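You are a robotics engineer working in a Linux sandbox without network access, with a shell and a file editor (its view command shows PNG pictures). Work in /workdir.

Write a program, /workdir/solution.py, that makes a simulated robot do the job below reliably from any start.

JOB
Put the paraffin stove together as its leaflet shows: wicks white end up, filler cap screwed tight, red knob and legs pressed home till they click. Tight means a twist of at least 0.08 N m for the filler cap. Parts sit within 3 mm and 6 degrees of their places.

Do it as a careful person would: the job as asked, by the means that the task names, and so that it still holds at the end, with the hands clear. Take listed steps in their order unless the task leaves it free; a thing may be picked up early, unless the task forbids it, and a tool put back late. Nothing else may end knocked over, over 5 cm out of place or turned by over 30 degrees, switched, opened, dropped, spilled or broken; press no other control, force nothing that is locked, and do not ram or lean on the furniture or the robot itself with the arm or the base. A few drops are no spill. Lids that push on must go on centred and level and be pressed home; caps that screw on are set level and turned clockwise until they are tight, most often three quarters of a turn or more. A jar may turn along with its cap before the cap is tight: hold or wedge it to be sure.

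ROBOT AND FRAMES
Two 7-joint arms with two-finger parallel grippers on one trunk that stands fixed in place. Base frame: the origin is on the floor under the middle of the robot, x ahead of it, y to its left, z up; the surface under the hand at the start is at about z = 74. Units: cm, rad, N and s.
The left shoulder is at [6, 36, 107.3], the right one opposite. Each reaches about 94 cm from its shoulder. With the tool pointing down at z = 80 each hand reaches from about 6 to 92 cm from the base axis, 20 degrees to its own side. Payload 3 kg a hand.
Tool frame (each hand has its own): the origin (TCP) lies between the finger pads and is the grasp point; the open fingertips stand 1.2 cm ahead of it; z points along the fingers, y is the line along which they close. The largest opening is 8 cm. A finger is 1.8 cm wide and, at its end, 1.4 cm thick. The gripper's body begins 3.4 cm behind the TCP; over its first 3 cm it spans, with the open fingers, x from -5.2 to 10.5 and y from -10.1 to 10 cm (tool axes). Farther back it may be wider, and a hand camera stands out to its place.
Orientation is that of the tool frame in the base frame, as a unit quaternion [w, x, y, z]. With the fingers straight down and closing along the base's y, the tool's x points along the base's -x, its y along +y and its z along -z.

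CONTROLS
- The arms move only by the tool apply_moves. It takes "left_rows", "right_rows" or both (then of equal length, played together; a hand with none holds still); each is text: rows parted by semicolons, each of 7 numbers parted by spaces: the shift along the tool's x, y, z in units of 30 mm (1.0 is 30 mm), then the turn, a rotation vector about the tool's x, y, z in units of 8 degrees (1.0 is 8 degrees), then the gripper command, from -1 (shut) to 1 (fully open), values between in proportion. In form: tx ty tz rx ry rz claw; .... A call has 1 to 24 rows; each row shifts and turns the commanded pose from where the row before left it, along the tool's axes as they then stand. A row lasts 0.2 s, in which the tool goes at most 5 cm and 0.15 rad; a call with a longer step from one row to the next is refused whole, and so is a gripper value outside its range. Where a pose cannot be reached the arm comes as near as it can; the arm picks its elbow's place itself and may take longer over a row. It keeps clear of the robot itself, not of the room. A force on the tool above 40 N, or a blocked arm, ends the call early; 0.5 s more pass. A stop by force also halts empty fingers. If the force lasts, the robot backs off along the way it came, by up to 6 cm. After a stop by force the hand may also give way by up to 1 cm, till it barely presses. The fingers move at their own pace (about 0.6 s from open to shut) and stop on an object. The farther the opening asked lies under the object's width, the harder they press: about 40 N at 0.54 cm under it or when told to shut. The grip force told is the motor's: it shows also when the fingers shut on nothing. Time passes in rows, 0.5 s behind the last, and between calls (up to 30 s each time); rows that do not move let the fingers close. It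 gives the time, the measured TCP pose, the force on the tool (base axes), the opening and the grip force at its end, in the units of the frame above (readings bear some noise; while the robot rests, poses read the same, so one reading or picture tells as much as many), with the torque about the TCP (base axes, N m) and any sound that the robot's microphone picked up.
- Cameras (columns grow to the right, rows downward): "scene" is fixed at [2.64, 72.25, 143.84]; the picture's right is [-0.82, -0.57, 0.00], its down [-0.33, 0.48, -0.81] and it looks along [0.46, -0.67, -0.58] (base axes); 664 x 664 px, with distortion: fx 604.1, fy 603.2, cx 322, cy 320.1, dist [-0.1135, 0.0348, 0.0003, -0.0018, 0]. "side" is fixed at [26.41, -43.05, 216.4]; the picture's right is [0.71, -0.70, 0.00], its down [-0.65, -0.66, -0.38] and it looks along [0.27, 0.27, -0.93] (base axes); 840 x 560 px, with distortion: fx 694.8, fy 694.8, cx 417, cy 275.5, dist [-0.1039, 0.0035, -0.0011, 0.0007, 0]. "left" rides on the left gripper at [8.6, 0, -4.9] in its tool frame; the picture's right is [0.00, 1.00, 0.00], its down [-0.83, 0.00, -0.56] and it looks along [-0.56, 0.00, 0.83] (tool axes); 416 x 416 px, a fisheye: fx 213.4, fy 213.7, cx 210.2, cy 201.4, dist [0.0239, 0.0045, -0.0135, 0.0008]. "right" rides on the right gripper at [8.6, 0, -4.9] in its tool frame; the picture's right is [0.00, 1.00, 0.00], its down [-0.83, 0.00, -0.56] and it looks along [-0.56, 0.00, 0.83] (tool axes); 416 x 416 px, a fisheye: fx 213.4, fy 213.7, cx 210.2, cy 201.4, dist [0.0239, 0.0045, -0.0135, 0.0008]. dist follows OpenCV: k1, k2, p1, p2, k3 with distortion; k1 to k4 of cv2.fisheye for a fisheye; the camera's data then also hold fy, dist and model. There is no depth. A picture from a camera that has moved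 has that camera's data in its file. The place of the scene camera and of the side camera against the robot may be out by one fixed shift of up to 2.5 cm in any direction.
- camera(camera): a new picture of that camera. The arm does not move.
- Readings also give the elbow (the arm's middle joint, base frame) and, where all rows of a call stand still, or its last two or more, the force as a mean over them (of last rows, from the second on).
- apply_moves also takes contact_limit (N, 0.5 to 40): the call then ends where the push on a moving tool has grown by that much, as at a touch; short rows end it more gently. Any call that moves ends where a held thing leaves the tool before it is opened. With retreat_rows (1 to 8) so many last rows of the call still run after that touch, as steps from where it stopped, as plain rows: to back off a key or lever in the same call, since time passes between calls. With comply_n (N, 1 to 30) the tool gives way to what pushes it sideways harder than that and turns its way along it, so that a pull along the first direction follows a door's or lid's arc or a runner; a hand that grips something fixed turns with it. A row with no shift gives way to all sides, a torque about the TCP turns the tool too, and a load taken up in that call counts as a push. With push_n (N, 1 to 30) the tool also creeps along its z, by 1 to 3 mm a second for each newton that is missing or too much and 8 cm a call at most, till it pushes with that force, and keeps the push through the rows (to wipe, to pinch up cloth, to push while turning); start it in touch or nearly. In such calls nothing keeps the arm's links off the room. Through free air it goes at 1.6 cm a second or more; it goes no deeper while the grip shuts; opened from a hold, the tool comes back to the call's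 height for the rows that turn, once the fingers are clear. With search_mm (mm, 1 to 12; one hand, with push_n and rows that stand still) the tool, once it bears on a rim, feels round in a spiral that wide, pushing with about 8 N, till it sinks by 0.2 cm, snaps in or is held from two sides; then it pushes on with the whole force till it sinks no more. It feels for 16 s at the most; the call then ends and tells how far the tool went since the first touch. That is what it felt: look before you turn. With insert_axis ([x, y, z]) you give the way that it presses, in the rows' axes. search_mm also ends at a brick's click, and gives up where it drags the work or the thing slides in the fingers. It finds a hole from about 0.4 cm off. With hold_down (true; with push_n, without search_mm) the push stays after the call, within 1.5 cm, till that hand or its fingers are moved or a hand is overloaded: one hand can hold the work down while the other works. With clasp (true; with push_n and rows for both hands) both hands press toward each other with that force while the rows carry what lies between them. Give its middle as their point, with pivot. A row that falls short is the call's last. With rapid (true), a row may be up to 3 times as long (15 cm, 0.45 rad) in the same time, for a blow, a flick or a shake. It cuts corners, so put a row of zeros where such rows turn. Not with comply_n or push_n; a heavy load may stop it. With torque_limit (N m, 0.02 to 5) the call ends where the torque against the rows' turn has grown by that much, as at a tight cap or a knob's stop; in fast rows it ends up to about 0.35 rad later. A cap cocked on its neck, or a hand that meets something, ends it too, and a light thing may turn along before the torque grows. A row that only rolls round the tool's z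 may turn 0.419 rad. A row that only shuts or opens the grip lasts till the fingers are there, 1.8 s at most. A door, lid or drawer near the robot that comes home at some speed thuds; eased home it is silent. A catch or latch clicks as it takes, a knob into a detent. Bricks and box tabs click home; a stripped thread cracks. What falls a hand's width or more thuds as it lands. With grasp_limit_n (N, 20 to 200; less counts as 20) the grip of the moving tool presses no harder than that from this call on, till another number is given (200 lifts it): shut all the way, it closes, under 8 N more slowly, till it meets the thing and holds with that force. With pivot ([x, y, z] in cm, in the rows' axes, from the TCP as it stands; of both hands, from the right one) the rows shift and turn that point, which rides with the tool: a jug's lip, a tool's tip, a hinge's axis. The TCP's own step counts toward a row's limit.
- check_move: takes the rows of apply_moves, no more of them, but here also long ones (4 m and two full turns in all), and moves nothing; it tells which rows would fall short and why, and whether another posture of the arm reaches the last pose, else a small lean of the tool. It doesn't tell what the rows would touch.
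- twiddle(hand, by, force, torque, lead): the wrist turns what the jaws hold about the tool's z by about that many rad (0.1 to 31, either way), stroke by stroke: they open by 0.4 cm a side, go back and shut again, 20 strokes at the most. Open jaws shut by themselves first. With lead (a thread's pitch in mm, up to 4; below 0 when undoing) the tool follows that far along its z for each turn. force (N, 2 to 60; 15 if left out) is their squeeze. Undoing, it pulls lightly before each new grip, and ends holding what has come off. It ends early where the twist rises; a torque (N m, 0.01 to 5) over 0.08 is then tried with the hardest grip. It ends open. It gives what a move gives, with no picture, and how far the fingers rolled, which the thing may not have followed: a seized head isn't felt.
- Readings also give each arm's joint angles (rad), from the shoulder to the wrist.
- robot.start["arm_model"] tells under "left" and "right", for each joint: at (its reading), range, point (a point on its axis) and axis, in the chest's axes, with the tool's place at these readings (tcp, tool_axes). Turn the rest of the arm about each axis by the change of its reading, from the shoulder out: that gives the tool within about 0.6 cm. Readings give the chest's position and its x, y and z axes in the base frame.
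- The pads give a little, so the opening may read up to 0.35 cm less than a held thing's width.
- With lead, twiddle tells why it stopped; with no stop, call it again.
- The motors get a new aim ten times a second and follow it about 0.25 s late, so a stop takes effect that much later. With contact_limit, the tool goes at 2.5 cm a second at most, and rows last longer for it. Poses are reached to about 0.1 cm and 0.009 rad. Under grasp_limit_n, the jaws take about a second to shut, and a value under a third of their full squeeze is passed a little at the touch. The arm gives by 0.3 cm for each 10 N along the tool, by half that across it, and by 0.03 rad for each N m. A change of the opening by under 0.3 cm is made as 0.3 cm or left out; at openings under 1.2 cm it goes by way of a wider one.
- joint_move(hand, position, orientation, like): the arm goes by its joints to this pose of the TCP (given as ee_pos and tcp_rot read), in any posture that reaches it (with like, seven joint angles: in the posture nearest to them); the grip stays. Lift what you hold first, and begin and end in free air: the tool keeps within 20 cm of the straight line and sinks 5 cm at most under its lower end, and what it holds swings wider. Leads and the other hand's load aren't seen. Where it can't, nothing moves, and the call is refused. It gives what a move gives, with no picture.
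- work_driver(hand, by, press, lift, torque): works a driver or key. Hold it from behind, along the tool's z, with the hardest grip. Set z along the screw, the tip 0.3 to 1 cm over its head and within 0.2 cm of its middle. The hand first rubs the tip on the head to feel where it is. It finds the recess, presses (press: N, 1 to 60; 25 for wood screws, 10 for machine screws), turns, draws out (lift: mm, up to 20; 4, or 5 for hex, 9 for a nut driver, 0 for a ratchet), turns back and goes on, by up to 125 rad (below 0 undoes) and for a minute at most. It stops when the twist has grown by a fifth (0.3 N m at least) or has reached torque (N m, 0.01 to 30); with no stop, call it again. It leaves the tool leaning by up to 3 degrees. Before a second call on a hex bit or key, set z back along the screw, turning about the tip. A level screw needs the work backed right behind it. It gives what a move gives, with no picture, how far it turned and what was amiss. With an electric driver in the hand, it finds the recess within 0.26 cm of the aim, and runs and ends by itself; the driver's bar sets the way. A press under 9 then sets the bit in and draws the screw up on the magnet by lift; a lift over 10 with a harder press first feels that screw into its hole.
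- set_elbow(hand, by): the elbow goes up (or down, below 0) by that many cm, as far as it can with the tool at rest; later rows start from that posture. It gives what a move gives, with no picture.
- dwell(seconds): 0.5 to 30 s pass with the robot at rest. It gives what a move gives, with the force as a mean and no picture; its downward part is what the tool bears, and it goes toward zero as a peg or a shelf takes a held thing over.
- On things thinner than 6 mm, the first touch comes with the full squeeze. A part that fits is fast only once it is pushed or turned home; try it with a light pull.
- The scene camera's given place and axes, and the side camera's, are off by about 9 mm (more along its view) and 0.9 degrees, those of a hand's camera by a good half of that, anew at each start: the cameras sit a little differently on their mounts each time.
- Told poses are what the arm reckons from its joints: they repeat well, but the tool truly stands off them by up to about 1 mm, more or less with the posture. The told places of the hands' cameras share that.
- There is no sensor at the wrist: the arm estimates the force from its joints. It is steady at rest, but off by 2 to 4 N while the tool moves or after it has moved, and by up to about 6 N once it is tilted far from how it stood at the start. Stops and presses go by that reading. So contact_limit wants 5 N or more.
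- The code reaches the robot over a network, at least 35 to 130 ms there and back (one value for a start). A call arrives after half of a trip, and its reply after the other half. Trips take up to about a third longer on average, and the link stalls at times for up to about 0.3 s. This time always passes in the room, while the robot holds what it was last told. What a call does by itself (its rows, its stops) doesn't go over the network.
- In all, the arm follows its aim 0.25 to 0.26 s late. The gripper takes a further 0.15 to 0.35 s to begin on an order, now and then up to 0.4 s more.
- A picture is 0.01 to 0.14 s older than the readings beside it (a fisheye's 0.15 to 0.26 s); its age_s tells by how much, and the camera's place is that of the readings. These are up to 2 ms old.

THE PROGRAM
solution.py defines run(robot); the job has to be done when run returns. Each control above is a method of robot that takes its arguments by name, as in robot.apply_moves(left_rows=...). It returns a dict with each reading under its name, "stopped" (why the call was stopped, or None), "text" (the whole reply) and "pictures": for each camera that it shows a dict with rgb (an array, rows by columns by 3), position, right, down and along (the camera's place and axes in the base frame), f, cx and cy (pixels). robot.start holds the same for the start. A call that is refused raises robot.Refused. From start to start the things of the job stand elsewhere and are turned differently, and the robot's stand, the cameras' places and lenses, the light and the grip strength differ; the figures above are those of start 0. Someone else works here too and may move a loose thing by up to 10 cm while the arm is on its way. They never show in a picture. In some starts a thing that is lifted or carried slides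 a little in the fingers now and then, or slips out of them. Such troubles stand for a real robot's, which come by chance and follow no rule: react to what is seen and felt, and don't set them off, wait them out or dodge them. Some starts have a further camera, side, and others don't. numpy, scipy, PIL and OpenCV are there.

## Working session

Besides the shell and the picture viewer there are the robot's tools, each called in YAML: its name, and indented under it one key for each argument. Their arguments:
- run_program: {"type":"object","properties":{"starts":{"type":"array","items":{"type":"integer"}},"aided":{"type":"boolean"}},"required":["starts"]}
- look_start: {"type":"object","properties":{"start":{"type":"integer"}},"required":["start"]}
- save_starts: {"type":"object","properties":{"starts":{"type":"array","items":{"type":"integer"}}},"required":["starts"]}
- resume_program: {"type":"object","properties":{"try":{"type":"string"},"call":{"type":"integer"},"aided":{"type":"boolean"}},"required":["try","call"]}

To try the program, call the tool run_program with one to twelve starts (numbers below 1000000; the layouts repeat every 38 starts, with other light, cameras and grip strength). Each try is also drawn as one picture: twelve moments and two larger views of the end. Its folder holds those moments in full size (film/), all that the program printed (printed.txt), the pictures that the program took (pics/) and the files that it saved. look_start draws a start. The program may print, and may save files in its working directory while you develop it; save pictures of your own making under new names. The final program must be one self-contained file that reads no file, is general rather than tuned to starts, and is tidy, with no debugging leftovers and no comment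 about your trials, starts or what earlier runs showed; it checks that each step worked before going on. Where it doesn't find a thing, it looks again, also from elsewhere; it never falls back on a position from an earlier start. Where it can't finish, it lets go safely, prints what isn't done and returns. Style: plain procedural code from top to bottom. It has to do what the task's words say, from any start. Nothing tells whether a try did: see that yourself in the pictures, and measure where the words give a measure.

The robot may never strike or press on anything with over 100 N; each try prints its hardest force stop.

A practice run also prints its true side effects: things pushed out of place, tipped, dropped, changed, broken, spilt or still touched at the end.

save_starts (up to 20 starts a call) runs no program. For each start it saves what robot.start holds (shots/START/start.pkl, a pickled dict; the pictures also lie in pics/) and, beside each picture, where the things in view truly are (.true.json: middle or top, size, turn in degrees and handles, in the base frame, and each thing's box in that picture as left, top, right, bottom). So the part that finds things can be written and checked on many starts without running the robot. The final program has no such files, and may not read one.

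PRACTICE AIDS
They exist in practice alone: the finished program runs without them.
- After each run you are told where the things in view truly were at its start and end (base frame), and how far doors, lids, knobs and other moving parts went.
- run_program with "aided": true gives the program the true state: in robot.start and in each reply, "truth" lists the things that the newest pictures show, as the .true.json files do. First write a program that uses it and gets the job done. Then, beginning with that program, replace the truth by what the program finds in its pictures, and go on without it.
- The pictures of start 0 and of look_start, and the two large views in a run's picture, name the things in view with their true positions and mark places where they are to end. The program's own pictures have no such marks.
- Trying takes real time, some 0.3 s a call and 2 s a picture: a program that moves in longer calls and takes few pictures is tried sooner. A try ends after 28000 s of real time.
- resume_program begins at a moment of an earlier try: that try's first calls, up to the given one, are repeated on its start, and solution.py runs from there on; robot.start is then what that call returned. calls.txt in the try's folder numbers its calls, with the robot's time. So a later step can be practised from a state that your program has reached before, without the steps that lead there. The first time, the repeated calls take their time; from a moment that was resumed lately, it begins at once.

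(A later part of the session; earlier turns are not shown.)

```bash
cd /workdir && cat src/a_head.py src/b_motion.py src/c_camera.py
```

```text
"""Puts the wick stove together in the order of its leaflet. Lengths are in cm, angles in rad."""
import math

import cv2
import numpy as np
from scipy.ndimage import map_coordinates
from scipy.spatial.transform import Rotation

UP = np.array([0.0, 0.0, 1.0])
EYE = np.eye(3)
DOWN = np.diag([-1.0, 1.0, -1.0])
SIDE = {'left': 1.0, 'right': -1.0}
OTHER = {'left': 'right', 'right': 'left'}
TABLE, BOARD = 74.0, 75.2
BOARD_HALF = (16.45, 42.9)
CRUISE = 86.5
FAR = 1e3
CELL = 0.3
STROKE = math.pi / 3
THIRD = 2 * math.pi / 3
WOOD = np.array([0.40, 0.35, 0.25])

# Places on the tank: radius, bearing in degrees and height above its foot.
MIDDLE = (0.0, 0.0, 0.0)
NECK = (10.2, -40.0, 6.4)
SPINDLE = (10.2, -140.0, 6.8)
TUBES = [(3.9, 22.5 + 45.0 * k, 7.8) for k in range(8)]
SOCKETS = [(9.2, 30.0 + 120.0 * k, 7.2) for k in range(3)]

# Weights of red, green and blue. Wood comes to about zero in 'red' and 'brass'; grey and white are below zero in 'brass'.
TINTS = {'light': np.array([1.0, 1.0, 1.0]), 'green': np.array([-3.0, 3.0, 0.0]), 'red': np.array([3.0, -6.0, 3.0]),
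         'brass': np.array([0.0, 3.0, -4.2]), 'blue': np.array([0.0, 0.0, 3.0])}

state = {}


class Trouble(Exception):
    """A step went wrong and has to be begun again."""


# ---------------------------------------------------------------- geometry

def vec(*values):
    return np.array(values, float)


def norm(v):
    return float(np.linalg.norm(v))


def unit(v):
    return np.asarray(v, float) / (norm(v) + 1e-12)


def turn(w):
    return Rotation.from_rotvec(w).as_matrix()


def turn_of(R):
    return Rotation.from_matrix(R).as_rotvec()


def swing(a, b):
    """The shortest rotation that takes direction a to direction b."""
    axis = np.cross(a, b)
    if norm(axis) < 1e-9:
        axis = np.cross(a, [0.6, 0.8, 0.0])
    return turn(unit(axis) * angle(a, b))


def angle(a, b):
    return math.acos(np.clip(unit(a) @ unit(b), -1.0, 1.0))


def wrap(a):
    return (a + math.pi) % (2 * math.pi) - math.pi


def flat(a):
    return vec(math.cos(a), math.sin(a), 0.0)


def bearing(v):
    return math.atan2(v[1], v[0])


def at_height(p, z):
    return vec(p[0], p[1], z)


def upright(yaw):
    """Fingers straight down, the camera looking along the given bearing."""
    return turn(UP * yaw) @ DOWN


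def compose(outer, inner):
    return outer[0] + outer[1] @ inner[0], outer[1] @ inner[1]


def inverse(pose):
    return -pose[1].T @ pose[0], pose[1].T


def raised(pose, by):
    return pose[0] + UP * by, pose[1]


def pointing(axis):
    """A frame with z along the axis and y level."""
    return turn(UP * bearing(axis)) @ turn([0.0, angle(UP, axis), 0.0])


def polar(place):
    return place[0] * flat(math.radians(place[1])) + UP * place[2]


def on_tank(place):
    p, R = state['tank']
    return p + R @ polar(place)


# ---------------------------------------------------------------- moving
# A pose is a pair of a position and a rotation matrix.

def call(name, **arguments):
    try:
        state['reading'] = getattr(state['robot'], name)(**arguments)
    except state['robot'].Refused as refusal:
        raise Trouble(str(refusal))
    state['heard'] += ' ' + str(state['reading'].get('heard') or '')
    return state['reading']


def read(hand, name):
    return np.array(state['reading'][hand + '_' + name], float)


def tool(hand):
    w, x, y, z = read(hand, 'tcp_rot')
    return read(hand, 'ee_pos'), Rotation.from_quat([x, y, z, w]).as_matrix()


def shoulder(hand):
    return vec(6.0, 36.0 * SIDE[hand], 107.3)


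def easy_yaw(hand, p):
    """The yaw in the middle of the wrist's range."""
    return bearing(p - shoulder(hand)) - 0.8 * SIDE[hand]


def wrist(hand, pose):
    p, R = pose
    behind_hand = p - 20.7 * R[:, 2]
    way = shoulder(hand) - behind_hand
    return behind_hand + 8.8 * unit(way - (way @ R[:, 2]) * R[:, 2])


def stretch(hand, pose):
    return norm(wrist(hand, pose) - shoulder(hand))


def yaw_and_lean(hand, pose):
    """Splits an orientation into a yaw within the wrist's range and a lean from the vertical."""
    p, R = pose
    lean = swing(-UP, R[:, 2])
    return easy_yaw(hand, p) + wrap(bearing(-(lean.T @ R)[:, 0]) - easy_yaw(hand, p)), turn_of(lean)


def between(hand, start, end, step, sweep=0.145):
    """The poses of a straight move, in steps no longer than step and sweep."""
    (yaw0, lean0), (yaw1, lean1) = yaw_and_lean(hand, start), yaw_and_lean(hand, end)
    if abs(wrap(yaw1 - yaw0)) < 0.3:
        yaw1 = yaw0 + wrap(yaw1 - yaw0)
    count = max(1, math.ceil(max(norm(end[0] - start[0]) / step, (abs(yaw1 - yaw0) + norm(lean1 - lean0)) / sweep)))
    return [(start[0] + (end[0] - start[0]) * t, turn(lean0 + (lean1 - lean0) * t) @ upright(yaw0 + (yaw1 - yaw0) * t))
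            for t in np.arange(1, count + 1) / count]


def rows_through(hand, poses, step, sweep=0.145):
    path = [tool(hand)]
    for pose in poses:
        path += between(hand, path[-1], pose, step, sweep)
    return [np.r_[R0.T @ (p1 - p0) / 3.0, turn_of(R0.T @ R1) / math.radians(8)]
            for (p0, R0), (p1, R1) in zip(path, path[1:])]


def as_text(hand, rows):
    claw = state['jaws'][hand] / 4.0 - 1.0
    return '; '.join(' '.join('%.5f' % v for v in [*row, claw]) for row in rows)


def play(hand, rows, **options):
    for k in range(0, len(rows), 24):
        reply = call('apply_moves', **{hand + '_rows': as_text(hand, rows[k:k + 24])}, **options)
        if reply['stopped'] or 'out of reach' in reply['text']:
            break
    return reply


def still(count):
    return [np.zeros(6)] * count


def in_reach(hand, poses):
    rows = rows_through(hand, poses, 200.0, 1.1)
    try:
        return 'every row is in reach' in state['robot'].check_move(**{hand + '_rows': as_text(hand, rows)})['text']
    except state['robot'].Refused:
        return False


def touch(hand, pose, step, limit):
    """Moves until the push on the tool has grown by the limit; tells whether it has."""
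    return bool(play(hand, rows_through(hand, [pose], step) + still(1), contact_limit=limit)['stopped'])


def move(hand, *poses, step=4.0, **options):
    """Goes through the poses in straight lines."""
    for way in (poses, poses[-1:]):
        stopped = play(hand, rows_through(hand, way, step) + still(2), **options)['stopped']
        if stopped:
            raise Trouble(stopped)
        p, R = tool(hand)
        off = max(norm(p - poses[-1][0]), 10 * norm(turn_of(R.T @ poses[-1][1])))
        if off < 0.6:
            return
        if off > 2.0:
            break
    raise Trouble('the %s hand did not get to its place' % hand)


def jaws(hand, width):
    state['jaws'][hand] = float(np.clip(width, 0.0, 8.0))
    play(hand, still(4))
    return float(read(hand, 'opening'))


# ---------------------------------------------------------------- seeing

def make_shot(hand, picture):
    rgb = cv2.GaussianBlur(np.asarray(picture['rgb'], np.float32), (0, 0), 0.6) * state['balance'][hand]
    shot = {'hand': hand, 'rgb': rgb, 'tool': tool(hand), 'gap': float(read(hand, 'opening')),
            'eye': np.array(picture['position'], float),
            'axes': np.array([picture['right'], picture['down'], picture['along']], float).T,
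            'focus': vec(picture['f'], picture['fy']), 'centre': vec(picture['cx'], picture['cy']),
            'lens': np.array(picture['dist'], float), 'layers': {}}
    shot['clear'] = clear_view(shot)
    return shot


def look(hand):
    return make_shot(hand, state['robot'].camera(camera=hand)['pictures'][hand])


def tint(shot, name):
    """How much of a colour each pixel has, whatever its brightness."""
    return (shot['rgb'] @ TINTS[name] / (shot['rgb'].sum(2) + 30.0)).astype(np.float32)


def camera(shot):
    """The camera's true place and axes: the told ones, corrected by how it sits on its mount."""
    mount = state['mount'][shot['hand']]
    return shot['eye'] + shot['axes'] @ mount[:3], shot['axes'] @ turn(mount[3:])


def lens_gain(shot, theta):
    k, t = shot['lens'], theta * theta
    return 1 + t * (k[0] + t * (k[1] + t * (k[2] + t * k[3])))


def project(shot, points):
    eye, axes = camera(shot)
    q = (np.asarray(points) - eye) @ axes
    radius = np.hypot(q[..., 0], q[..., 1]) + 1e-9
    theta = np.minimum(np.arctan2(radius, q[..., 2]), 1.45)
    return q[..., :2] * (theta * lens_gain(shot, theta) / radius)[..., None] * shot['focus'] + shot['centre']


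def sight(shot, pixels):
    """The directions in which the pixels look."""
    q = (np.asarray(pixels, float) - shot['centre']) / shot['focus']
    radius = np.linalg.norm(q, axis=-1) + 1e-9
    theta = radius
    for _ in range(6):
        theta = radius / lens_gain(shot, np.minimum(theta, 1.45))
    rays = np.concatenate([q * (np.sin(theta) / radius)[..., None], np.cos(theta)[..., None]], -1)
    return rays @ camera(shot)[1].T


def on_level(shot, pixels, z):
    eye, rays = camera(shot)[0], sight(shot, pixels)
    return eye + rays * ((z - eye[2]) / np.minimum(rays[..., 2], -0.05))[..., None]


def corners(xs, ys, zs):
    return np.array([[x, y, z] for x in xs for y in ys for z in zs], float)


def clear_view(shot):
    """The part of a picture that neither the lens's rim nor the hand itself covers."""
    height, width = shot['rgb'].shape[:2]
    mask = np.zeros((height, width), np.uint8)
    cv2.circle(mask, tuple(int(v) for v in shot['centre']), int(1.09 * shot['focus'][0]), 1, -1)
    mask[:3], mask[:, :3], mask[:, -3:] = 0, 0, 0
    p, R = shot['tool']
    half = shot['gap'] / 2
    edge = project(shot, p + np.array([[3.0, y, -3.3] for y in np.linspace(-12, 12, 13)]) @ R.T)
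    cv2.fillPoly(mask, [np.vstack([edge, [[width * 2, height], [-width, height]]]).astype(np.int32)], 0)
    for side in (-1, 1):
        tip = corners((-1, 1), (side * (half - 0.05), side * (half + 1.55)), (1.3, -1.0))
        root = corners((-1.1, 1.1), (side * (half + 0.4), side * (half + 3.0)), (-2.0, -3.6))
        for piece in (tip, np.vstack([tip[1::2], root])):
            cv2.fillConvexPoly(mask, cv2.convexHull(project(shot, p + piece @ R.T).astype(np.int32)), 0)
    return mask.astype(np.float32)


def sample(image, pixels):
    if image.ndim == 3:
        return np.stack([sample(image[..., k], pixels) for k in range(3)], -1)
    return map_coordinates(image, [pixels[..., 1], pixels[..., 0]], order=1, mode='constant')


def ramp(values, low, high):
    return np.clip((values - low) / (high - low), 0.0, 1.0).astype(np.float32)


def layer(shot, name):
    """How well each pixel matches a kind of surface, from 0 to 1."""
    if name not in shot['layers']:
        red, green, brass = (tint(shot, colour) for colour in ('red', 'green', 'brass'))
        light = np.log(shot['rgb'].sum(2) + 20.0)
        if name == 'dark':
            hollow = cv2.morphologyEx(light, cv2.MORPH_BLACKHAT, np.ones((25, 25), np.uint8))
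            match = ramp(hollow, 0.25, 0.7) * ramp(green, 0.15, 0.05) * ramp(brass, 0.15, 0.0)
        elif name == 'rim':
            blue = np.log(shot['rgb'][..., 2] + 15.0)
            match = ramp(cv2.morphologyEx(blue, cv2.MORPH_TOPHAT, np.ones((7, 7), np.uint8)), 0.08, 0.3)
        else:
            match = {'red': ramp(red, 0.45, 0.9), 'green': ramp(green, 0.0, 0.2), 'pale': ramp(brass, -0.1, -0.25),
                     'brass': ramp(brass, 0.22, 0.45) * ramp(green, 0.12, 0.02) * ramp(red, 0.1, -0.1),
                     'wood': ramp(brass, -0.2, -0.1) * ramp(green, 0.02, -0.05),
                     'light': ramp(light, 5.0, 6.7)}[name]
        shot['layers'][name] = match
    return shot['layers'][name]


# ---------------------------------------------------------------- searching the table
# A mark is (kind of surface, height above the board, weight, shape); a shape is a ring's radii or a box's bounds.

def grid(middle, reach):
    """Ground points round a middle, as rows along x and columns along y."""
    xs, ys = (middle[k] + np.arange(-reach[k], reach[k] + CELL / 2, CELL) for k in (0, 1))
    return np.stack([*np.meshgrid(xs, ys, indexing='ij'), np.zeros((len(xs), len(ys)))], -1)


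def from_above(shots, name, points):
    """A kind of surface laid over points of one height and summed over the shots, and the sum of their weights."""
    total, weight = 0.0, 0.0
    for shot in shots:
        pixels = project(shot, points).astype(np.float32)
        ways = camera(shot)[0] - points
        seen = cv2.remap(shot['clear'], pixels, None, cv2.INTER_LINEAR)
        seen = seen * (np.maximum(ways[..., 2], 0.0) / np.linalg.norm(ways, axis=-1)) ** 2
        total, weight = total + seen * cv2.remap(layer(shot, name), pixels, None, cv2.INTER_LINEAR), weight + seen
    return total / (weight + 1e-3), np.minimum(weight / 0.3, 1.0)


def kernel(shape, heading):
    cells = math.ceil((shape[1] if len(shape) == 2 else math.hypot(*np.abs(shape).reshape(2, 2).max(1))) / CELL)
    x, y = np.meshgrid(*[np.arange(-cells, cells + 1) * CELL] * 2, indexing='ij')
    u, v = x * math.cos(heading) + y * math.sin(heading), y * math.cos(heading) - x * math.sin(heading)
    if len(shape) == 2:
        inside = (np.hypot(u, v) >= shape[0]) & (np.hypot(u, v) <= shape[1])
    else:
        inside = (u >= shape[0]) & (u <= shape[1]) & (v >= shape[2]) & (v <= shape[3])
    return inside.astype(np.float32) / inside.sum()


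def hunt(shots, marks, points, headings=(0.0,), allowed=True, count=1, apart=2.5):
    """The places where the marks show best, as (score, point, heading)."""
    plans = {(name, z): from_above(shots, name, points + UP * (BOARD + z)) for name, z in {m[:2] for m in marks}}
    scores = np.zeros((len(headings), *points.shape[:2]))
    for k, heading in enumerate(headings):
        for name, z, weight, shape in marks:
            match, seen = plans[name, z]
            total, share = (cv2.filter2D(np.float32(image), -1, kernel(shape, heading), borderType=cv2.BORDER_CONSTANT)
                            for image in (match * seen, seen))
            scores[k] += weight * total / np.maximum(share, 0.6)
    best = np.where(allowed, scores.max(0), -9.0)
    found = []
    for _ in range(count):
        i, j = np.unravel_index(np.argmax(best), best.shape)
        found.append((float(best[i, j]), points[i, j], headings[scores[:, i, j].argmax()]))
        best[np.linalg.norm(points - points[i, j], axis=-1) < apart] = -9.0
    return found


# ---------------------------------------------------------------- fitting outlines to pictures
# An outline is a list of curves in a part's own frame: (tint, kind, points, tangents, outward normals).
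# The kind is +1 where the tint is higher inside, -1 where it is lower and 'line' for a thin bright line.
# The tint 'any' takes every change of colour for an edge.

def circle(middle, radius, count):
    a = (np.arange(count) + 0.5) * 2 * math.pi / max(count, 1)
    normals = np.stack([np.cos(a), np.sin(a), 0 * a], 1)
    return middle + radius * normals, np.cross(UP, normals), normals


def stroke(start, end, normal, count):
    return np.linspace(start, end, count), np.tile(unit(end - start), (count, 1)), np.tile(normal, (count, 1))


def joined(curves):
    return tuple(np.concatenate(column) for column in zip(*curves))


def only(curve, keep):
    return tuple(array[keep] for array in curve)


def facing(eye, curve):
    return ((eye - curve[0]) * curve[2]).sum(1) > 0


def cylinder(eye, radius, low, high, count, ends=(True, True), sides=8):
    """The silhouette of a cylinder round the z axis."""
    pieces = []
    for z, sign, wanted in ((low, -1, ends[0]), (high, 1, ends[1])):
        points, tangents, normals = rim = circle(UP * z, radius, count)
        keep = (facing(eye, rim) != ((eye[2] - z) * sign > 0)) & wanted
        pieces.append((points[keep], tangents[keep], normals[keep] + sign * UP))
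    distance = math.hypot(eye[0], eye[1])
    for side in (-1, 1) if distance > 1.1 * radius else ():
        normal = flat(bearing(eye) + side * math.acos(radius / distance))
        inset = (high - low) / sides / 2
        pieces.append(stroke(radius * normal + UP * (low + inset), radius * normal + UP * (high - inset), normal, sides))
    return joined(pieces)


def behind(eye, points, foot, axis, radius, length):
    """Which points a cylinder hides from the eye."""
    start = eye - foot
    ways = points - eye
    h0, dh = start @ axis, ways @ axis + 1e-9
    a, b = start - h0 * axis, ways - np.outer(dh, axis)
    ends = np.sort(np.stack([-h0 / dh, (length - h0) / dh]), 0)
    low, high = np.maximum(ends[0], 0.0), np.minimum(ends[1], 0.985)
    t = np.clip(-(b @ a) / ((b * b).sum(1) + 1e-9), low, np.maximum(low, high))
    return (low < high) & (np.linalg.norm(a + t[:, None] * b, axis=1) < radius)


def edges(shot, outline, pose, reach, screens):
    """Looks across the outline for edges: the points, the pixels they move per cm, the gaps and their weights."""
    p, R = pose
    eye = camera(shot)[0]
    steps = np.arange(-reach - 2, reach + 2.01, 0.5)
    found = [(np.zeros((0, 3)), np.zeros((0, 3)), np.zeros(0), np.zeros(0))]
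    for name, kind, points, tangents, normals in outline((eye - p) @ R):
        points = p + points @ R.T
        pixels = project(shot, points)
        keep = sample(shot['clear'], pixels) > 0.99
        for screen in screens:
            keep &= ~behind(eye, points, *screen)
        if not keep.any():
            continue
        points, pixels, tangents, normals = points[keep], pixels[keep], tangents[keep] @ R.T, normals[keep] @ R.T
        rates = (project(shot, points[:, None] + 0.01 * np.eye(3)) - pixels[:, None]) / 0.01
        along = np.einsum('ni,nij->nj', tangents, rates)
        across = np.stack([along[:, 1], -along[:, 0]], 1) / (np.linalg.norm(along, axis=1)[:, None] + 1e-9)
        across *= np.where(np.einsum('ni,nij,nj->n', normals, rates, across) < 0, -1.0, 1.0)[:, None]
        zoom = np.maximum(1.0, 15.0 / np.linalg.norm(points - eye, axis=1))[:, None]
        line = pixels[:, None] + steps[:, None] * (across * zoom)[:, None]
        colours = sample(shot['rgb'], line)
        colours = colours / (colours.sum(2).mean(1) + 60.0)[:, None, None]
        if name == 'any':
            fall = colours[:, 2:-6] - colours[:, 6:-2]
            response = np.abs(fall.sum(2)) / 2 + 3 * np.abs(fall - fall.mean(2, keepdims=True)).sum(2)
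        elif kind == 'line':
            response = (2 * colours[:, 4:-4] - colours[:, :-8] - colours[:, 8:]) @ TINTS[name]
        else:
            response = (colours[:, 2:-6] - colours[:, 6:-2]) @ TINTS[name] * kind
        response = response * (sample(shot['clear'], line[:, 4:-4]) > 0.99)
        offsets = steps[4:-4]
        best = np.clip((response * np.exp(-0.7 * (offsets / reach) ** 2)).argmax(1), 1, len(offsets) - 2)
        a, b, c = (response[np.arange(len(best)), best + k] for k in (-1, 0, 1))
        gaps = offsets[best] + 0.25 * np.clip((c - a) / np.maximum(2 * b - a - c, 1e-6), -2, 2)
        weights = ramp(b, 0.02, 0.12) * (b > np.maximum(a, c) - 0.1 * b)
        found.append((points, np.einsum('nij,nj->ni', rates, across / zoom), gaps, weights))
    return joined(found)


def fit(shots, outline, pose, slack, reaches=(8, 5, 3, 2, 2), screens=(), about=None, mount=False):
    """Moves a pose until its outline lies on the pictures' edges; returns it and the share of edges that agree.

    slack tells how far the pose may be off, in shift and in turn, along and about the frame given as about.
    With mount the camera's seat on the hand is fitted too.
    """
    p, R = pose
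    pivot, frame = about or (p, np.eye(3))
    hand = shots[0]['hand']
    slack = np.r_[slack, [0.7] * 3 + [0.012] * 3] if mount else np.array(slack, float)
    moved = np.r_[np.zeros(6), state['mount'][hand]][:len(slack)]
    for reach in reaches:
        blocks = []
        for shot in shots:
            points, rates, gaps, weights = edges(shot, outline, (p, R), reach, screens)
            eye, axes = camera(shot)
            J = np.hstack([rates @ frame, np.cross(points - pivot, rates) @ frame,
                           -rates @ axes, -np.cross(points - eye, rates) @ axes])
            blocks.append((J[:, :len(slack)], gaps, weights))
        J, gaps, weights = joined(blocks)
        if len(gaps) < 8:
            return (p, R), 0.0
        change = np.zeros(len(slack))
        for scale in (reach, reach / 2, reach / 3, reach / 4, reach / 4):
            w = weights / (1 + ((gaps - J @ change) / scale) ** 2) ** 2 / max(1.0, reach / 2)
            change = np.linalg.solve(J.T @ (J * w[:, None]) + np.diag(slack ** -2.0),
                                     J.T @ (w * gaps) - moved / slack ** 2)
        shift, twist, moved = frame @ change[:3], turn(frame @ change[3:6]), moved + change
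        p, R, pivot = pivot + twist @ (p - pivot) + shift, twist @ R, pivot + shift
        if mount:
            state['mount'][hand] = moved[6:]
    whole = sum(len(curve[2]) for shot in shots for curve in outline((camera(shot)[0] - p) @ R))
    return (p, R), float(np.sum(weights * (np.abs(gaps - J @ change) < 0.9)) / max(len(gaps), 0.3 * whole))
```

```bash
cd /workdir && cat src/d_tank.py src/e_parts.py src/f_find.py
```

```text
# ---------------------------------------------------------------- the tank, the board and the leaflet

def tank_silhouette(eye):
    """Where the lines of sight graze the tank's rounded upper or lower edge."""
    middles, tangents, normals = circle(UP * 4.38, 10.85, 90)
    for upper in (True, False):
        out, up = ((eye - middles) * normals).sum(1), eye[2] - middles[:, 2]
        slope = np.arctan2(up, out) - np.arccos(1.0 / np.maximum(np.hypot(out, up), 1.0))
        middles[upper & (slope < 0), 2] = 1.27
    normals = normals * np.cos(slope)[:, None] + UP * np.sin(slope)[:, None]
    return middles + normals, tangents, normals


def tank_outline(eye):
    done = state['done']
    curves = [('green', 1, *tank_silhouette(eye))]
    if ('heat shield', 0) not in done:
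        curves.append(('green', -1, *circle(UP * 6.32, 7.67, 70)))
    for k, tube in enumerate(TUBES):
        if ('wick', k) not in done and ('inner sleeve', 0) not in done:
            curves.append(('light', 'line', *circle(polar(tube), 0.70, 12)))
    for k, socket in enumerate(SOCKETS):
        if ('leg', k) not in done:
            curves.append(('light', 'line', *circle(polar(socket), 0.845, 20)))
    if ('filler cap', 0) not in done:
        curves.append(('light', 1, *circle(polar(NECK), 0.76, 16)))
    if ('red knob', 0) not in done:
        curves.append(('green', -1, *circle(polar(SPINDLE) - UP * 1.4, 0.85, 16)))
    for name, k in done if ('inner sleeve', 0) in done else ():
        if name in ('filler cap', 'red knob', 'leg'):
            foot = at_height(polar(PARTS[name]['places'][k]), PARTS[name].get('home', PARTS[name]['seat']))
            curves += [(*curve[:2], curve[2] + foot, *curve[3:]) for curve in outline_of(name)(eye - foot)]
    return curves


def tank_middle(shots):
    """Where a green ring round a grey or covered middle shows best, and how well."""
    marks = [('green', 5.3, 1.0, (8.3, 11.2)), ('green', 5.3, -0.5, (0.0, 7.0)), ('wood', 5.3, -1.0, (0.0, 7.0))]
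    score, middle, _ = hunt(shots, marks, grid((62, 0), (42, 56)))[0]
    return middle, score


def tank_yaw(shots, middle):
    """The yaw that puts the neck and the spindle on the spots that are neither green nor grey."""
    ring = circle(at_height(middle, BOARD + 5.7), 1.0, 360)[2]
    profile = np.zeros(360)
    for shot in shots:
        spots = ramp(tint(shot, 'green'), 0.05, -0.05) * np.maximum(ramp(tint(shot, 'brass'), 0.0, 0.3), layer(shot, 'red'))
        for radius in (9.8, 10.2, 10.6):
            profile += sample(spots * shot['clear'], project(shot, at_height(middle, BOARD + 5.7) + radius * ring))
    profile = sum(np.roll(profile, k) for k in range(-4, 5))
    score = np.sqrt(np.roll(profile, -int(NECK[1]))) + np.sqrt(np.roll(profile, -int(SPINDLE[1])))
    return math.radians(np.argmax(score) + 0.5)


def white_balance(shots, middle):
    """The gains that give the board round the tank its usual colour."""
    ring = circle(middle, 15.0, 120)[0]
    colours = np.concatenate([sample(shot['rgb'] * (layer(shot, 'wood') * shot['clear'] > 0.9)[..., None],
                                     project(shot, ring)) for shot in shots])
    colours = colours[(colours[:, 0] > 60) & (colours[:, 0] < 250)]
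    lightest = colours[colours[:, 1] / colours[:, 0] >= np.median(colours[:, 1] / colours[:, 0])]
    return np.float32(WOOD / np.median(lightest / lightest.sum(1, keepdims=True), 0))


def board_outline(eye):
    curves = []
    for k in range(4):
        normal, along = flat(k * math.pi / 2), flat((k + 1) * math.pi / 2)
        middle, half = normal * BOARD_HALF[k % 2], 0.95 * along * BOARD_HALF[1 - k % 2]
        curves.append(stroke(middle - half, middle + half, normal, int(norm(half))))
    edge = joined(curves)
    return [('light', 1, *only(edge, ~facing(eye, edge)))]


def find_board(shots):
    a, b = BOARD_HALF
    bands = [((a - 2, a, -b, b), (a, a + 2, -b, b)), ((-a, 2 - a, -b, b), (-a - 2, -a, -b, b)),
             ((-a, a, b - 2, b), (-a, a, b, b + 2)), ((-a, a, -b, 2 - b), (-a, a, -b - 2, -b))]
    marks = [('light', 0.0, weight, shape) for band in bands for weight, shape in zip((1.0, -1.0), band)]
    points = grid(state['tank'][0], (32, 66))
    under_tank = (np.abs(points - state['tank'][0])[..., :2] < [10, 18]).all(-1)
    _, middle, yaw = hunt(shots, marks, points, np.radians(np.arange(-10, 11, 1.0)), under_tank)[0]
    return fit(shots, board_outline, (at_height(middle, BOARD), turn(UP * yaw)), [1, 1, 0.001, 1e-4, 1e-4, 0.02])


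def find_leaflet(shots):
    """The middle of the leaflet's foot and the way it leans, or None."""
    points = grid(state['tank'][0] + vec(20, -20, 0), (30, 55))
    marks = [('pale', TABLE - BOARD, 1.0, (0, 2, -20, 20)), ('wood', TABLE - BOARD, 1.0, (-2, 0, -20, 20)),
             ('wood', TABLE - BOARD, -1.0, (0, 2, -20, 20)), ('wood', TABLE - BOARD, 0.3, (0, 2, 22, 26))]
    behind_board = ((points - state['board'][0]) @ state['board'][1])[..., 0] > BOARD_HALF[0]
    score, foot, yaw = hunt(shots, marks, points, np.radians(np.arange(-15, 16, 2.0)), behind_board)[0]
    return score, at_height(foot, TABLE), turn(UP * yaw)


def view_pose(target, yaw, ahead, above, lean=(0.0, 0.0)):
    """A pose from which the target lies so far towards the camera's side of the fingers and so far beyond them."""
    R = upright(yaw) @ turn([*lean, 0.0])
    return target - R[:, 0] * ahead - R[:, 2] * above, R


# ---------------------------------------------------------------- the parts
# A part's own frame has its origin in the middle of its lower end and z along its axis.

def pan_outline(eye):
    curves = [cylinder(eye, 10.64, 0.0, 1.7, 90)]
    for z in (0.0, 1.7):
        points, tangents, normals = rim = circle(UP * z, 10.22, 90)
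        curves.append(only((points, tangents, -normals), facing(eye, rim) == (z > 0)))
    for k in range(3):
        boss = 9.2 * flat(k * THIRD)
        points, tangents, normals = cylinder(eye - boss, 1.1, 0.0, 1.17, 20, sides=2)
        curves.append(only((points + boss, tangents, normals), np.linalg.norm((points + boss)[:, :2], axis=1) < 9.3))
        curves.append(circle(boss + UP * 1.17, 0.42, 8))
        along = flat((k + 0.5) * THIRD)
        for normal in (np.cross(UP, along), np.cross(along, UP)):
            z = 0.86 if eye @ normal > 0.19 else 2.7
            curves.append(stroke(3.8 * along + 0.19 * normal + UP * z, 8.5 * along + 0.19 * normal + UP * z, normal, 10))
    return [('light', -1, *joined(curves))]


def outline_of(name, bare=False):
    """A part's outline; bare adds the lower end, which a rack or a guide would hide."""
    def outline(eye):
        if name == 'filler cap':
            shape = cylinder(eye, 1.44, 0.08, 1.72, 36, sides=3)
            return [('brass', 1, *shape), ('any', 1, *shape)]
        if name == 'red knob':
            return [('red', 1, *cylinder(eye, 1.3, 0.0, 1.85, 36, sides=3))]
        if name == 'wick' and bare:
            collar = circle(UP * 3.7, 0.49, 24)
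            collar = only((*collar[:2], np.tile(UP, (24, 1))), facing(eye, collar))
            return [('any', 1, *joined([cylinder(eye, 0.4, 0.1, 1.0, 24, (True, False), 1), cylinder(eye, 0.49, 0.8, 3.5, 0)])),
                    ('brass', 1, *collar), ('brass', -1, *cylinder(eye, 0.38, 3.9, 4.7, 16, (False, True), 2))]
        if name == 'wick':
            return [('brass', 1, *cylinder(eye, 0.49, 1.6, 3.5, 12, (False, False), 6)),
                    ('brass', -1, *cylinder(eye, 0.38, 3.9, 4.7, 16, (False, True), 2))]
        if name == 'leg':
            shaft = cylinder(eye, 0.58, 0.15 if bare else 2.5, 11.2, 24, (bare, False), 16)
            return [('any' if bare else 'light', -1, *joined([shaft, cylinder(eye, 0.35, 11.9, 12.35, 12, (False, True), 2)]))]
        if name == 'inner sleeve':
            shape = cylinder(eye, 2.8, 0.0, 8.14, 40, (True, False), 12)
            lid = circle(UP * 8.14, 2.8, 40)
            return [('any', 1, *shape), ('brass', -1, *only(lid, (eye[2] > 10.0) | facing(eye, lid)))]
        if name == 'outer sleeve':
            return [('blue', 'line', *circle(UP * 8.19, 5.145, 70)), ('any', 1, *cylinder(eye, 5.22, 0.0, 8.0, 50, (True, False)))]
        if name == 'heat shield':
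            return [('blue', 'line', *circle(UP * 9.5, 7.32, 80)), ('green', 1, *cylinder(eye, 7.35, 0.0, 9.0, 60, (True, False)))]
        return pan_outline(eye)
    return outline


def spot(name, z, inner, around):
    return [(name, z, 1.0, (0.0, inner)), (name, z, -1.0, (around, around + 0.7))]


def hoop(name, z, radius, width):
    return [(name, z, 1.0, (radius - width, radius + width)), (name, z, -0.5, (radius + 1.2, radius + 2.0)),
            (name, z, -0.5, (radius - 2.0, radius - 1.2))]


def bar(name, z, length, width):
    return [(name, z, 1.0, (-length, length, -width, width)), (name, z, -0.5, (-length, length, width + 1.0, width + 1.7)),
            (name, z, -0.5, (-length, length, -width - 1.7, -width - 1.0)),
            (name, z, -0.25, (length + 1.0, length + 1.7, -width, width)),
            (name, z, -0.25, (-length - 1.7, -length - 1.0, -width, width))]


# In the order of the leaflet. radius, height, wall: its size; places: where it belongs on the tank;
# seat, entry: the height of its lower end above the tank's foot when it is home and when it meets its guide;
# width: the opening when it is held; grips: the heights to hold it at; beside: where, if not on its axis;
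# standing, lying: the marks by which it is found; sure: the share of its edges that have to be seen.
PARTS = {
    'filler cap': dict(radius=1.5, height=1.8, places=[NECK], seat=5.6, home=5.25, entry=6.4, caught=0.3, hover=4.0, width=2.85, grips=(1.7, 1.3),
                       standing=spot('brass', 0.5, 1.0, 2.4), sure=0.4),
    'red knob': dict(radius=1.35, height=1.85, places=[SPINDLE], seat=5.45, entry=6.8, caught=1.15, hover=4.5, width=2.7, grips=(1.7, 1.3),
                     standing=spot('red', 0.5, 1.0, 2.4), sure=0.4),
    'wick': dict(radius=0.5, height=4.7, places=TUBES, seat=6.35, entry=7.8, caught=1.25, hover=7.0, width=0.86, grips=(3.6, 4.2),
                 standing=spot('pale', 4.4, 0.31, 0.9) + spot('brass', 2.5, 0.31, 1.5),
                 lying=bar('brass', 0.3, 1.7, 0.31), rack=(2.6, 2.6), sure=0.4),
    'inner sleeve': dict(radius=2.85, height=8.6, places=[MIDDLE], seat=6.4, entry=7.8, caught=0.4, hover=7.0, width=5.63, grips=(7.2, 6.2),
                         standing=spot('pale', 8.2, 2.4, 3.6), lying=bar('pale', 2.2, 3.9, 2.2), sure=0.4),
    'outer sleeve': dict(radius=5.25, height=8.2, wall=0.25, places=[MIDDLE], seat=6.35, entry=7.2, caught=0.8, hover=11.0, width=0.3,
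                         grips=(7.2,), beside=[(0, 5.12), (0, -5.12)], standing=hoop('rim', 7.9, 5.15, 0.3), sure=0.3),
    'heat shield': dict(radius=7.42, height=9.5, wall=0.25, places=[MIDDLE], seat=6.35, entry=7.2, caught=0.8, hover=11.0, width=0.3,
                        grips=(8.5,), beside=[(0, 7.28), (0, -7.28)],
                        standing=hoop('pale', 9.2, 7.3, 0.3) + [('green', 4.5, 0.5, (7.0, 7.6))], sure=0.3),
    'leg': dict(radius=0.6, height=12.6, places=SOCKETS, seat=5.2, entry=7.2, caught=1.5, hover=5.0, width=1.14, grips=(10.3, 11.0),
                standing=[mark for z in (3.5, 7.0, 10.5) for mark in spot('dark', z, 0.31, 1.5)],
                lying=bar('dark', 0.3, 5.7, 0.31), rack=(1.7, 3.0), sure=0.4),
    'pan support': dict(radius=10.65, height=2.75, wall=0.45, places=[MIDDLE], seat=16.35, entry=17.8, caught=0.5, hover=4.5, width=0.38,
                        grips=(2.0,), beside=[(4.3, 0), (-4.3, 0), (5.8, 0), (-5.8, 0)],
                        standing=hoop('dark', 0.8, 10.45, 0.3), sure=0.35),
}
SQUAT = ('filler cap', 'red knob')
RACKED = ('wick', 'leg')
CLICKING = ('red knob', 'leg')


def seat_of(item):
    name, k = item
    return at_height(on_tank(PARTS[name]['places'][k]), state['tank'][0][2] + PARTS[name]['seat'])


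def home_of(item):
    """A part's pose on the stove; the bosses of the pan support lie over the sockets."""
    return seat_of(item), state['tank'][1] @ turn(UP * math.radians(SOCKETS[0][1]))


def middle_of(name, pose):
    return pose[0] + pose[1][:, 2] * PARTS[name]['height'] / 2


def tilt_of(pose):
    return angle(UP, pose[1][:, 2])


# ---------------------------------------------------------------- finding the parts
# state['loose'] holds, for each kind of part, the poses of those that are not on the stove yet.

LEVEL = [1.0, 1.0, 0.02, 1e-3, 1e-3, 0.3]
FREE = [1.0, 1.0, 0.5, 0.3, 0.3, 0.3]


def past_edge(point):
    """How far a point lies outside the board, and the way out."""
    p, R = state['board']
    local = (point - p) @ R
    over = np.abs(local[:2]) - BOARD_HALF
    k = int(np.argmax(over))
    return over[k], R[:, k] * np.sign(local[k])


def standing_poses(name, point, yaw=0.0):
    """The ways a part can stand with its middle near a point: on the board, on the table or across the edge."""
    radius = PARTS[name]['radius']
    over, out = past_edge(point)
    R = turn(UP * yaw)
    poses = [((at_height(point, BOARD), R), LEVEL)] if over < 1.0 else []
    if over > radius - 1.0:
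        poses.append(((at_height(point, TABLE), R), LEVEL))
    if -0.7 < over < radius + 1.5:
        tilt = min(0.55, math.asin((BOARD - TABLE) / (radius + np.clip(over, 0.3 * radius + 1.0, radius + 1.0))))
        shift = -out * math.sin(tilt) * PARTS[name]['height'] * (0.5 if name in SQUAT else 0.9)
        poses.append(((at_height(point, TABLE + radius * math.sin(tilt)) + shift, turn(np.cross(UP, out) * tilt) @ R), FREE))
    return poses


def lying_pose(name, point, heading):
    level = BOARD if past_edge(point)[0] < 0 else TABLE
    middle = at_height(point, level + PARTS[name]['radius'] - 0.03)
    return (middle - flat(heading) * PARTS[name]['height'] / 2, pointing(flat(heading))), LEVEL


def fit_part(shots, name, pose, slack, reaches=(6, 4, 3, 2, 2)):
    """Fits a part's pose; a round part does not turn about its own axis."""
    about = middle_of(name, pose), np.eye(3)
    pose, quality = fit(shots, outline_of(name), pose, slack, reaches, screens_but(name), about)
    return (pose if name == 'pan support' else (pose[0], pointing(pose[1][:, 2]))), quality


def screens_but(name):
    """The cylinders that can hide something: the tank and the big parts."""
    screens = [(state['tank'][0], UP, 11.3, 5.3)]
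    for other in ('inner sleeve', 'outer sleeve', 'heat shield'):
        if other != name and (other, 0) in state['done']:
            screens.append((seat_of((other, 0)), UP, PARTS[other]['radius'] + 0.1, PARTS[other]['height']))
    return screens


def best_pose(shots, name, guesses):
    """The best of several first guesses; a pose that is not level has to be clearly better than one that is."""
    results = [(fit_part(shots, name, pose, slack), slack is FREE) for pose, slack in guesses]
    (pose, quality), _ = max(results, key=lambda result: result[0][1] - 0.05 * result[1])
    if name not in RACKED:
        free, better = fit_part(shots, name, pose, FREE, (4, 3, 2, 2))
        if better > quality + 0.05 and angle(free[1][:, 2], pose[1][:, 2]) > (0.2 if name in SQUAT else 0.03):
            return free, better
    return pose, quality


def guesses_at(name, point):
    yaws = np.arange(8) * THIRD / 8 if name == 'pan support' else [0.0]
    guesses = [guess for yaw in yaws for guess in standing_poses(name, point, yaw)]
    if name in SQUAT:
        guesses += [lying_pose(name, point, heading) for heading in np.arange(4) * math.pi / 4]
    return guesses


def missing(name):
    return len(PARTS[name]['places']) - sum(item[0] == name for item in state['done'])


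def candidates(shots, name, middle, reach):
    """The poses round a middle at which the pictures show this kind of part, the surest first."""
    part = PARTS[name]
    points = grid(at_height(middle, BOARD), np.add(reach, part['radius'] + 4.0))
    on_board = np.abs((points - state['board'][0]) @ state['board'][1])
    allowed = (on_board[..., 0] < BOARD_HALF[0] + 16) & (on_board[..., 1] < BOARD_HALF[1] + 14)
    allowed &= (np.abs(points - middle)[..., :2] <= reach).all(-1)
    allowed &= np.linalg.norm((points - state['tank'][0])[..., :2], axis=-1) > 11.0 + part['radius']
    on_leaflet = (points - state['leaflet'][0]) @ state['leaflet'][1]
    allowed &= (on_leaflet[..., 0] < 1.5 - part['radius']) | (np.abs(on_leaflet[..., 1]) > 21.0)
    wanted = missing(name)
    spots = hunt(shots, part['standing'], points, allowed=allowed, count=wanted + 3)
    found = [(best_pose(shots, name, guesses_at(name, point)), score) for score, point, _ in spots if score > 0.5 * spots[wanted - 1][0]]
    if 'lying' in part and (name not in RACKED or sum(quality > part['sure'] for (_, quality), _ in found) < wanted):
        for score, point, heading in hunt(shots, part['lying'], points, np.arange(18) * math.pi / 18, allowed, 3):
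            found.append((best_pose(shots, name, [lying_pose(name, point, heading + k * math.pi) for k in (0, 1)]), score))
    poses = []
    for (pose, quality), score in sorted(found, key=lambda entry: -entry[0][1] * entry[1]):
        middle = middle_of(name, pose)
        if all(norm((middle - middle_of(name, other))[:2]) > 2.0 * part['radius'] for other, _, _ in poses):
            poses.append((pose, quality, score))
    return poses
```

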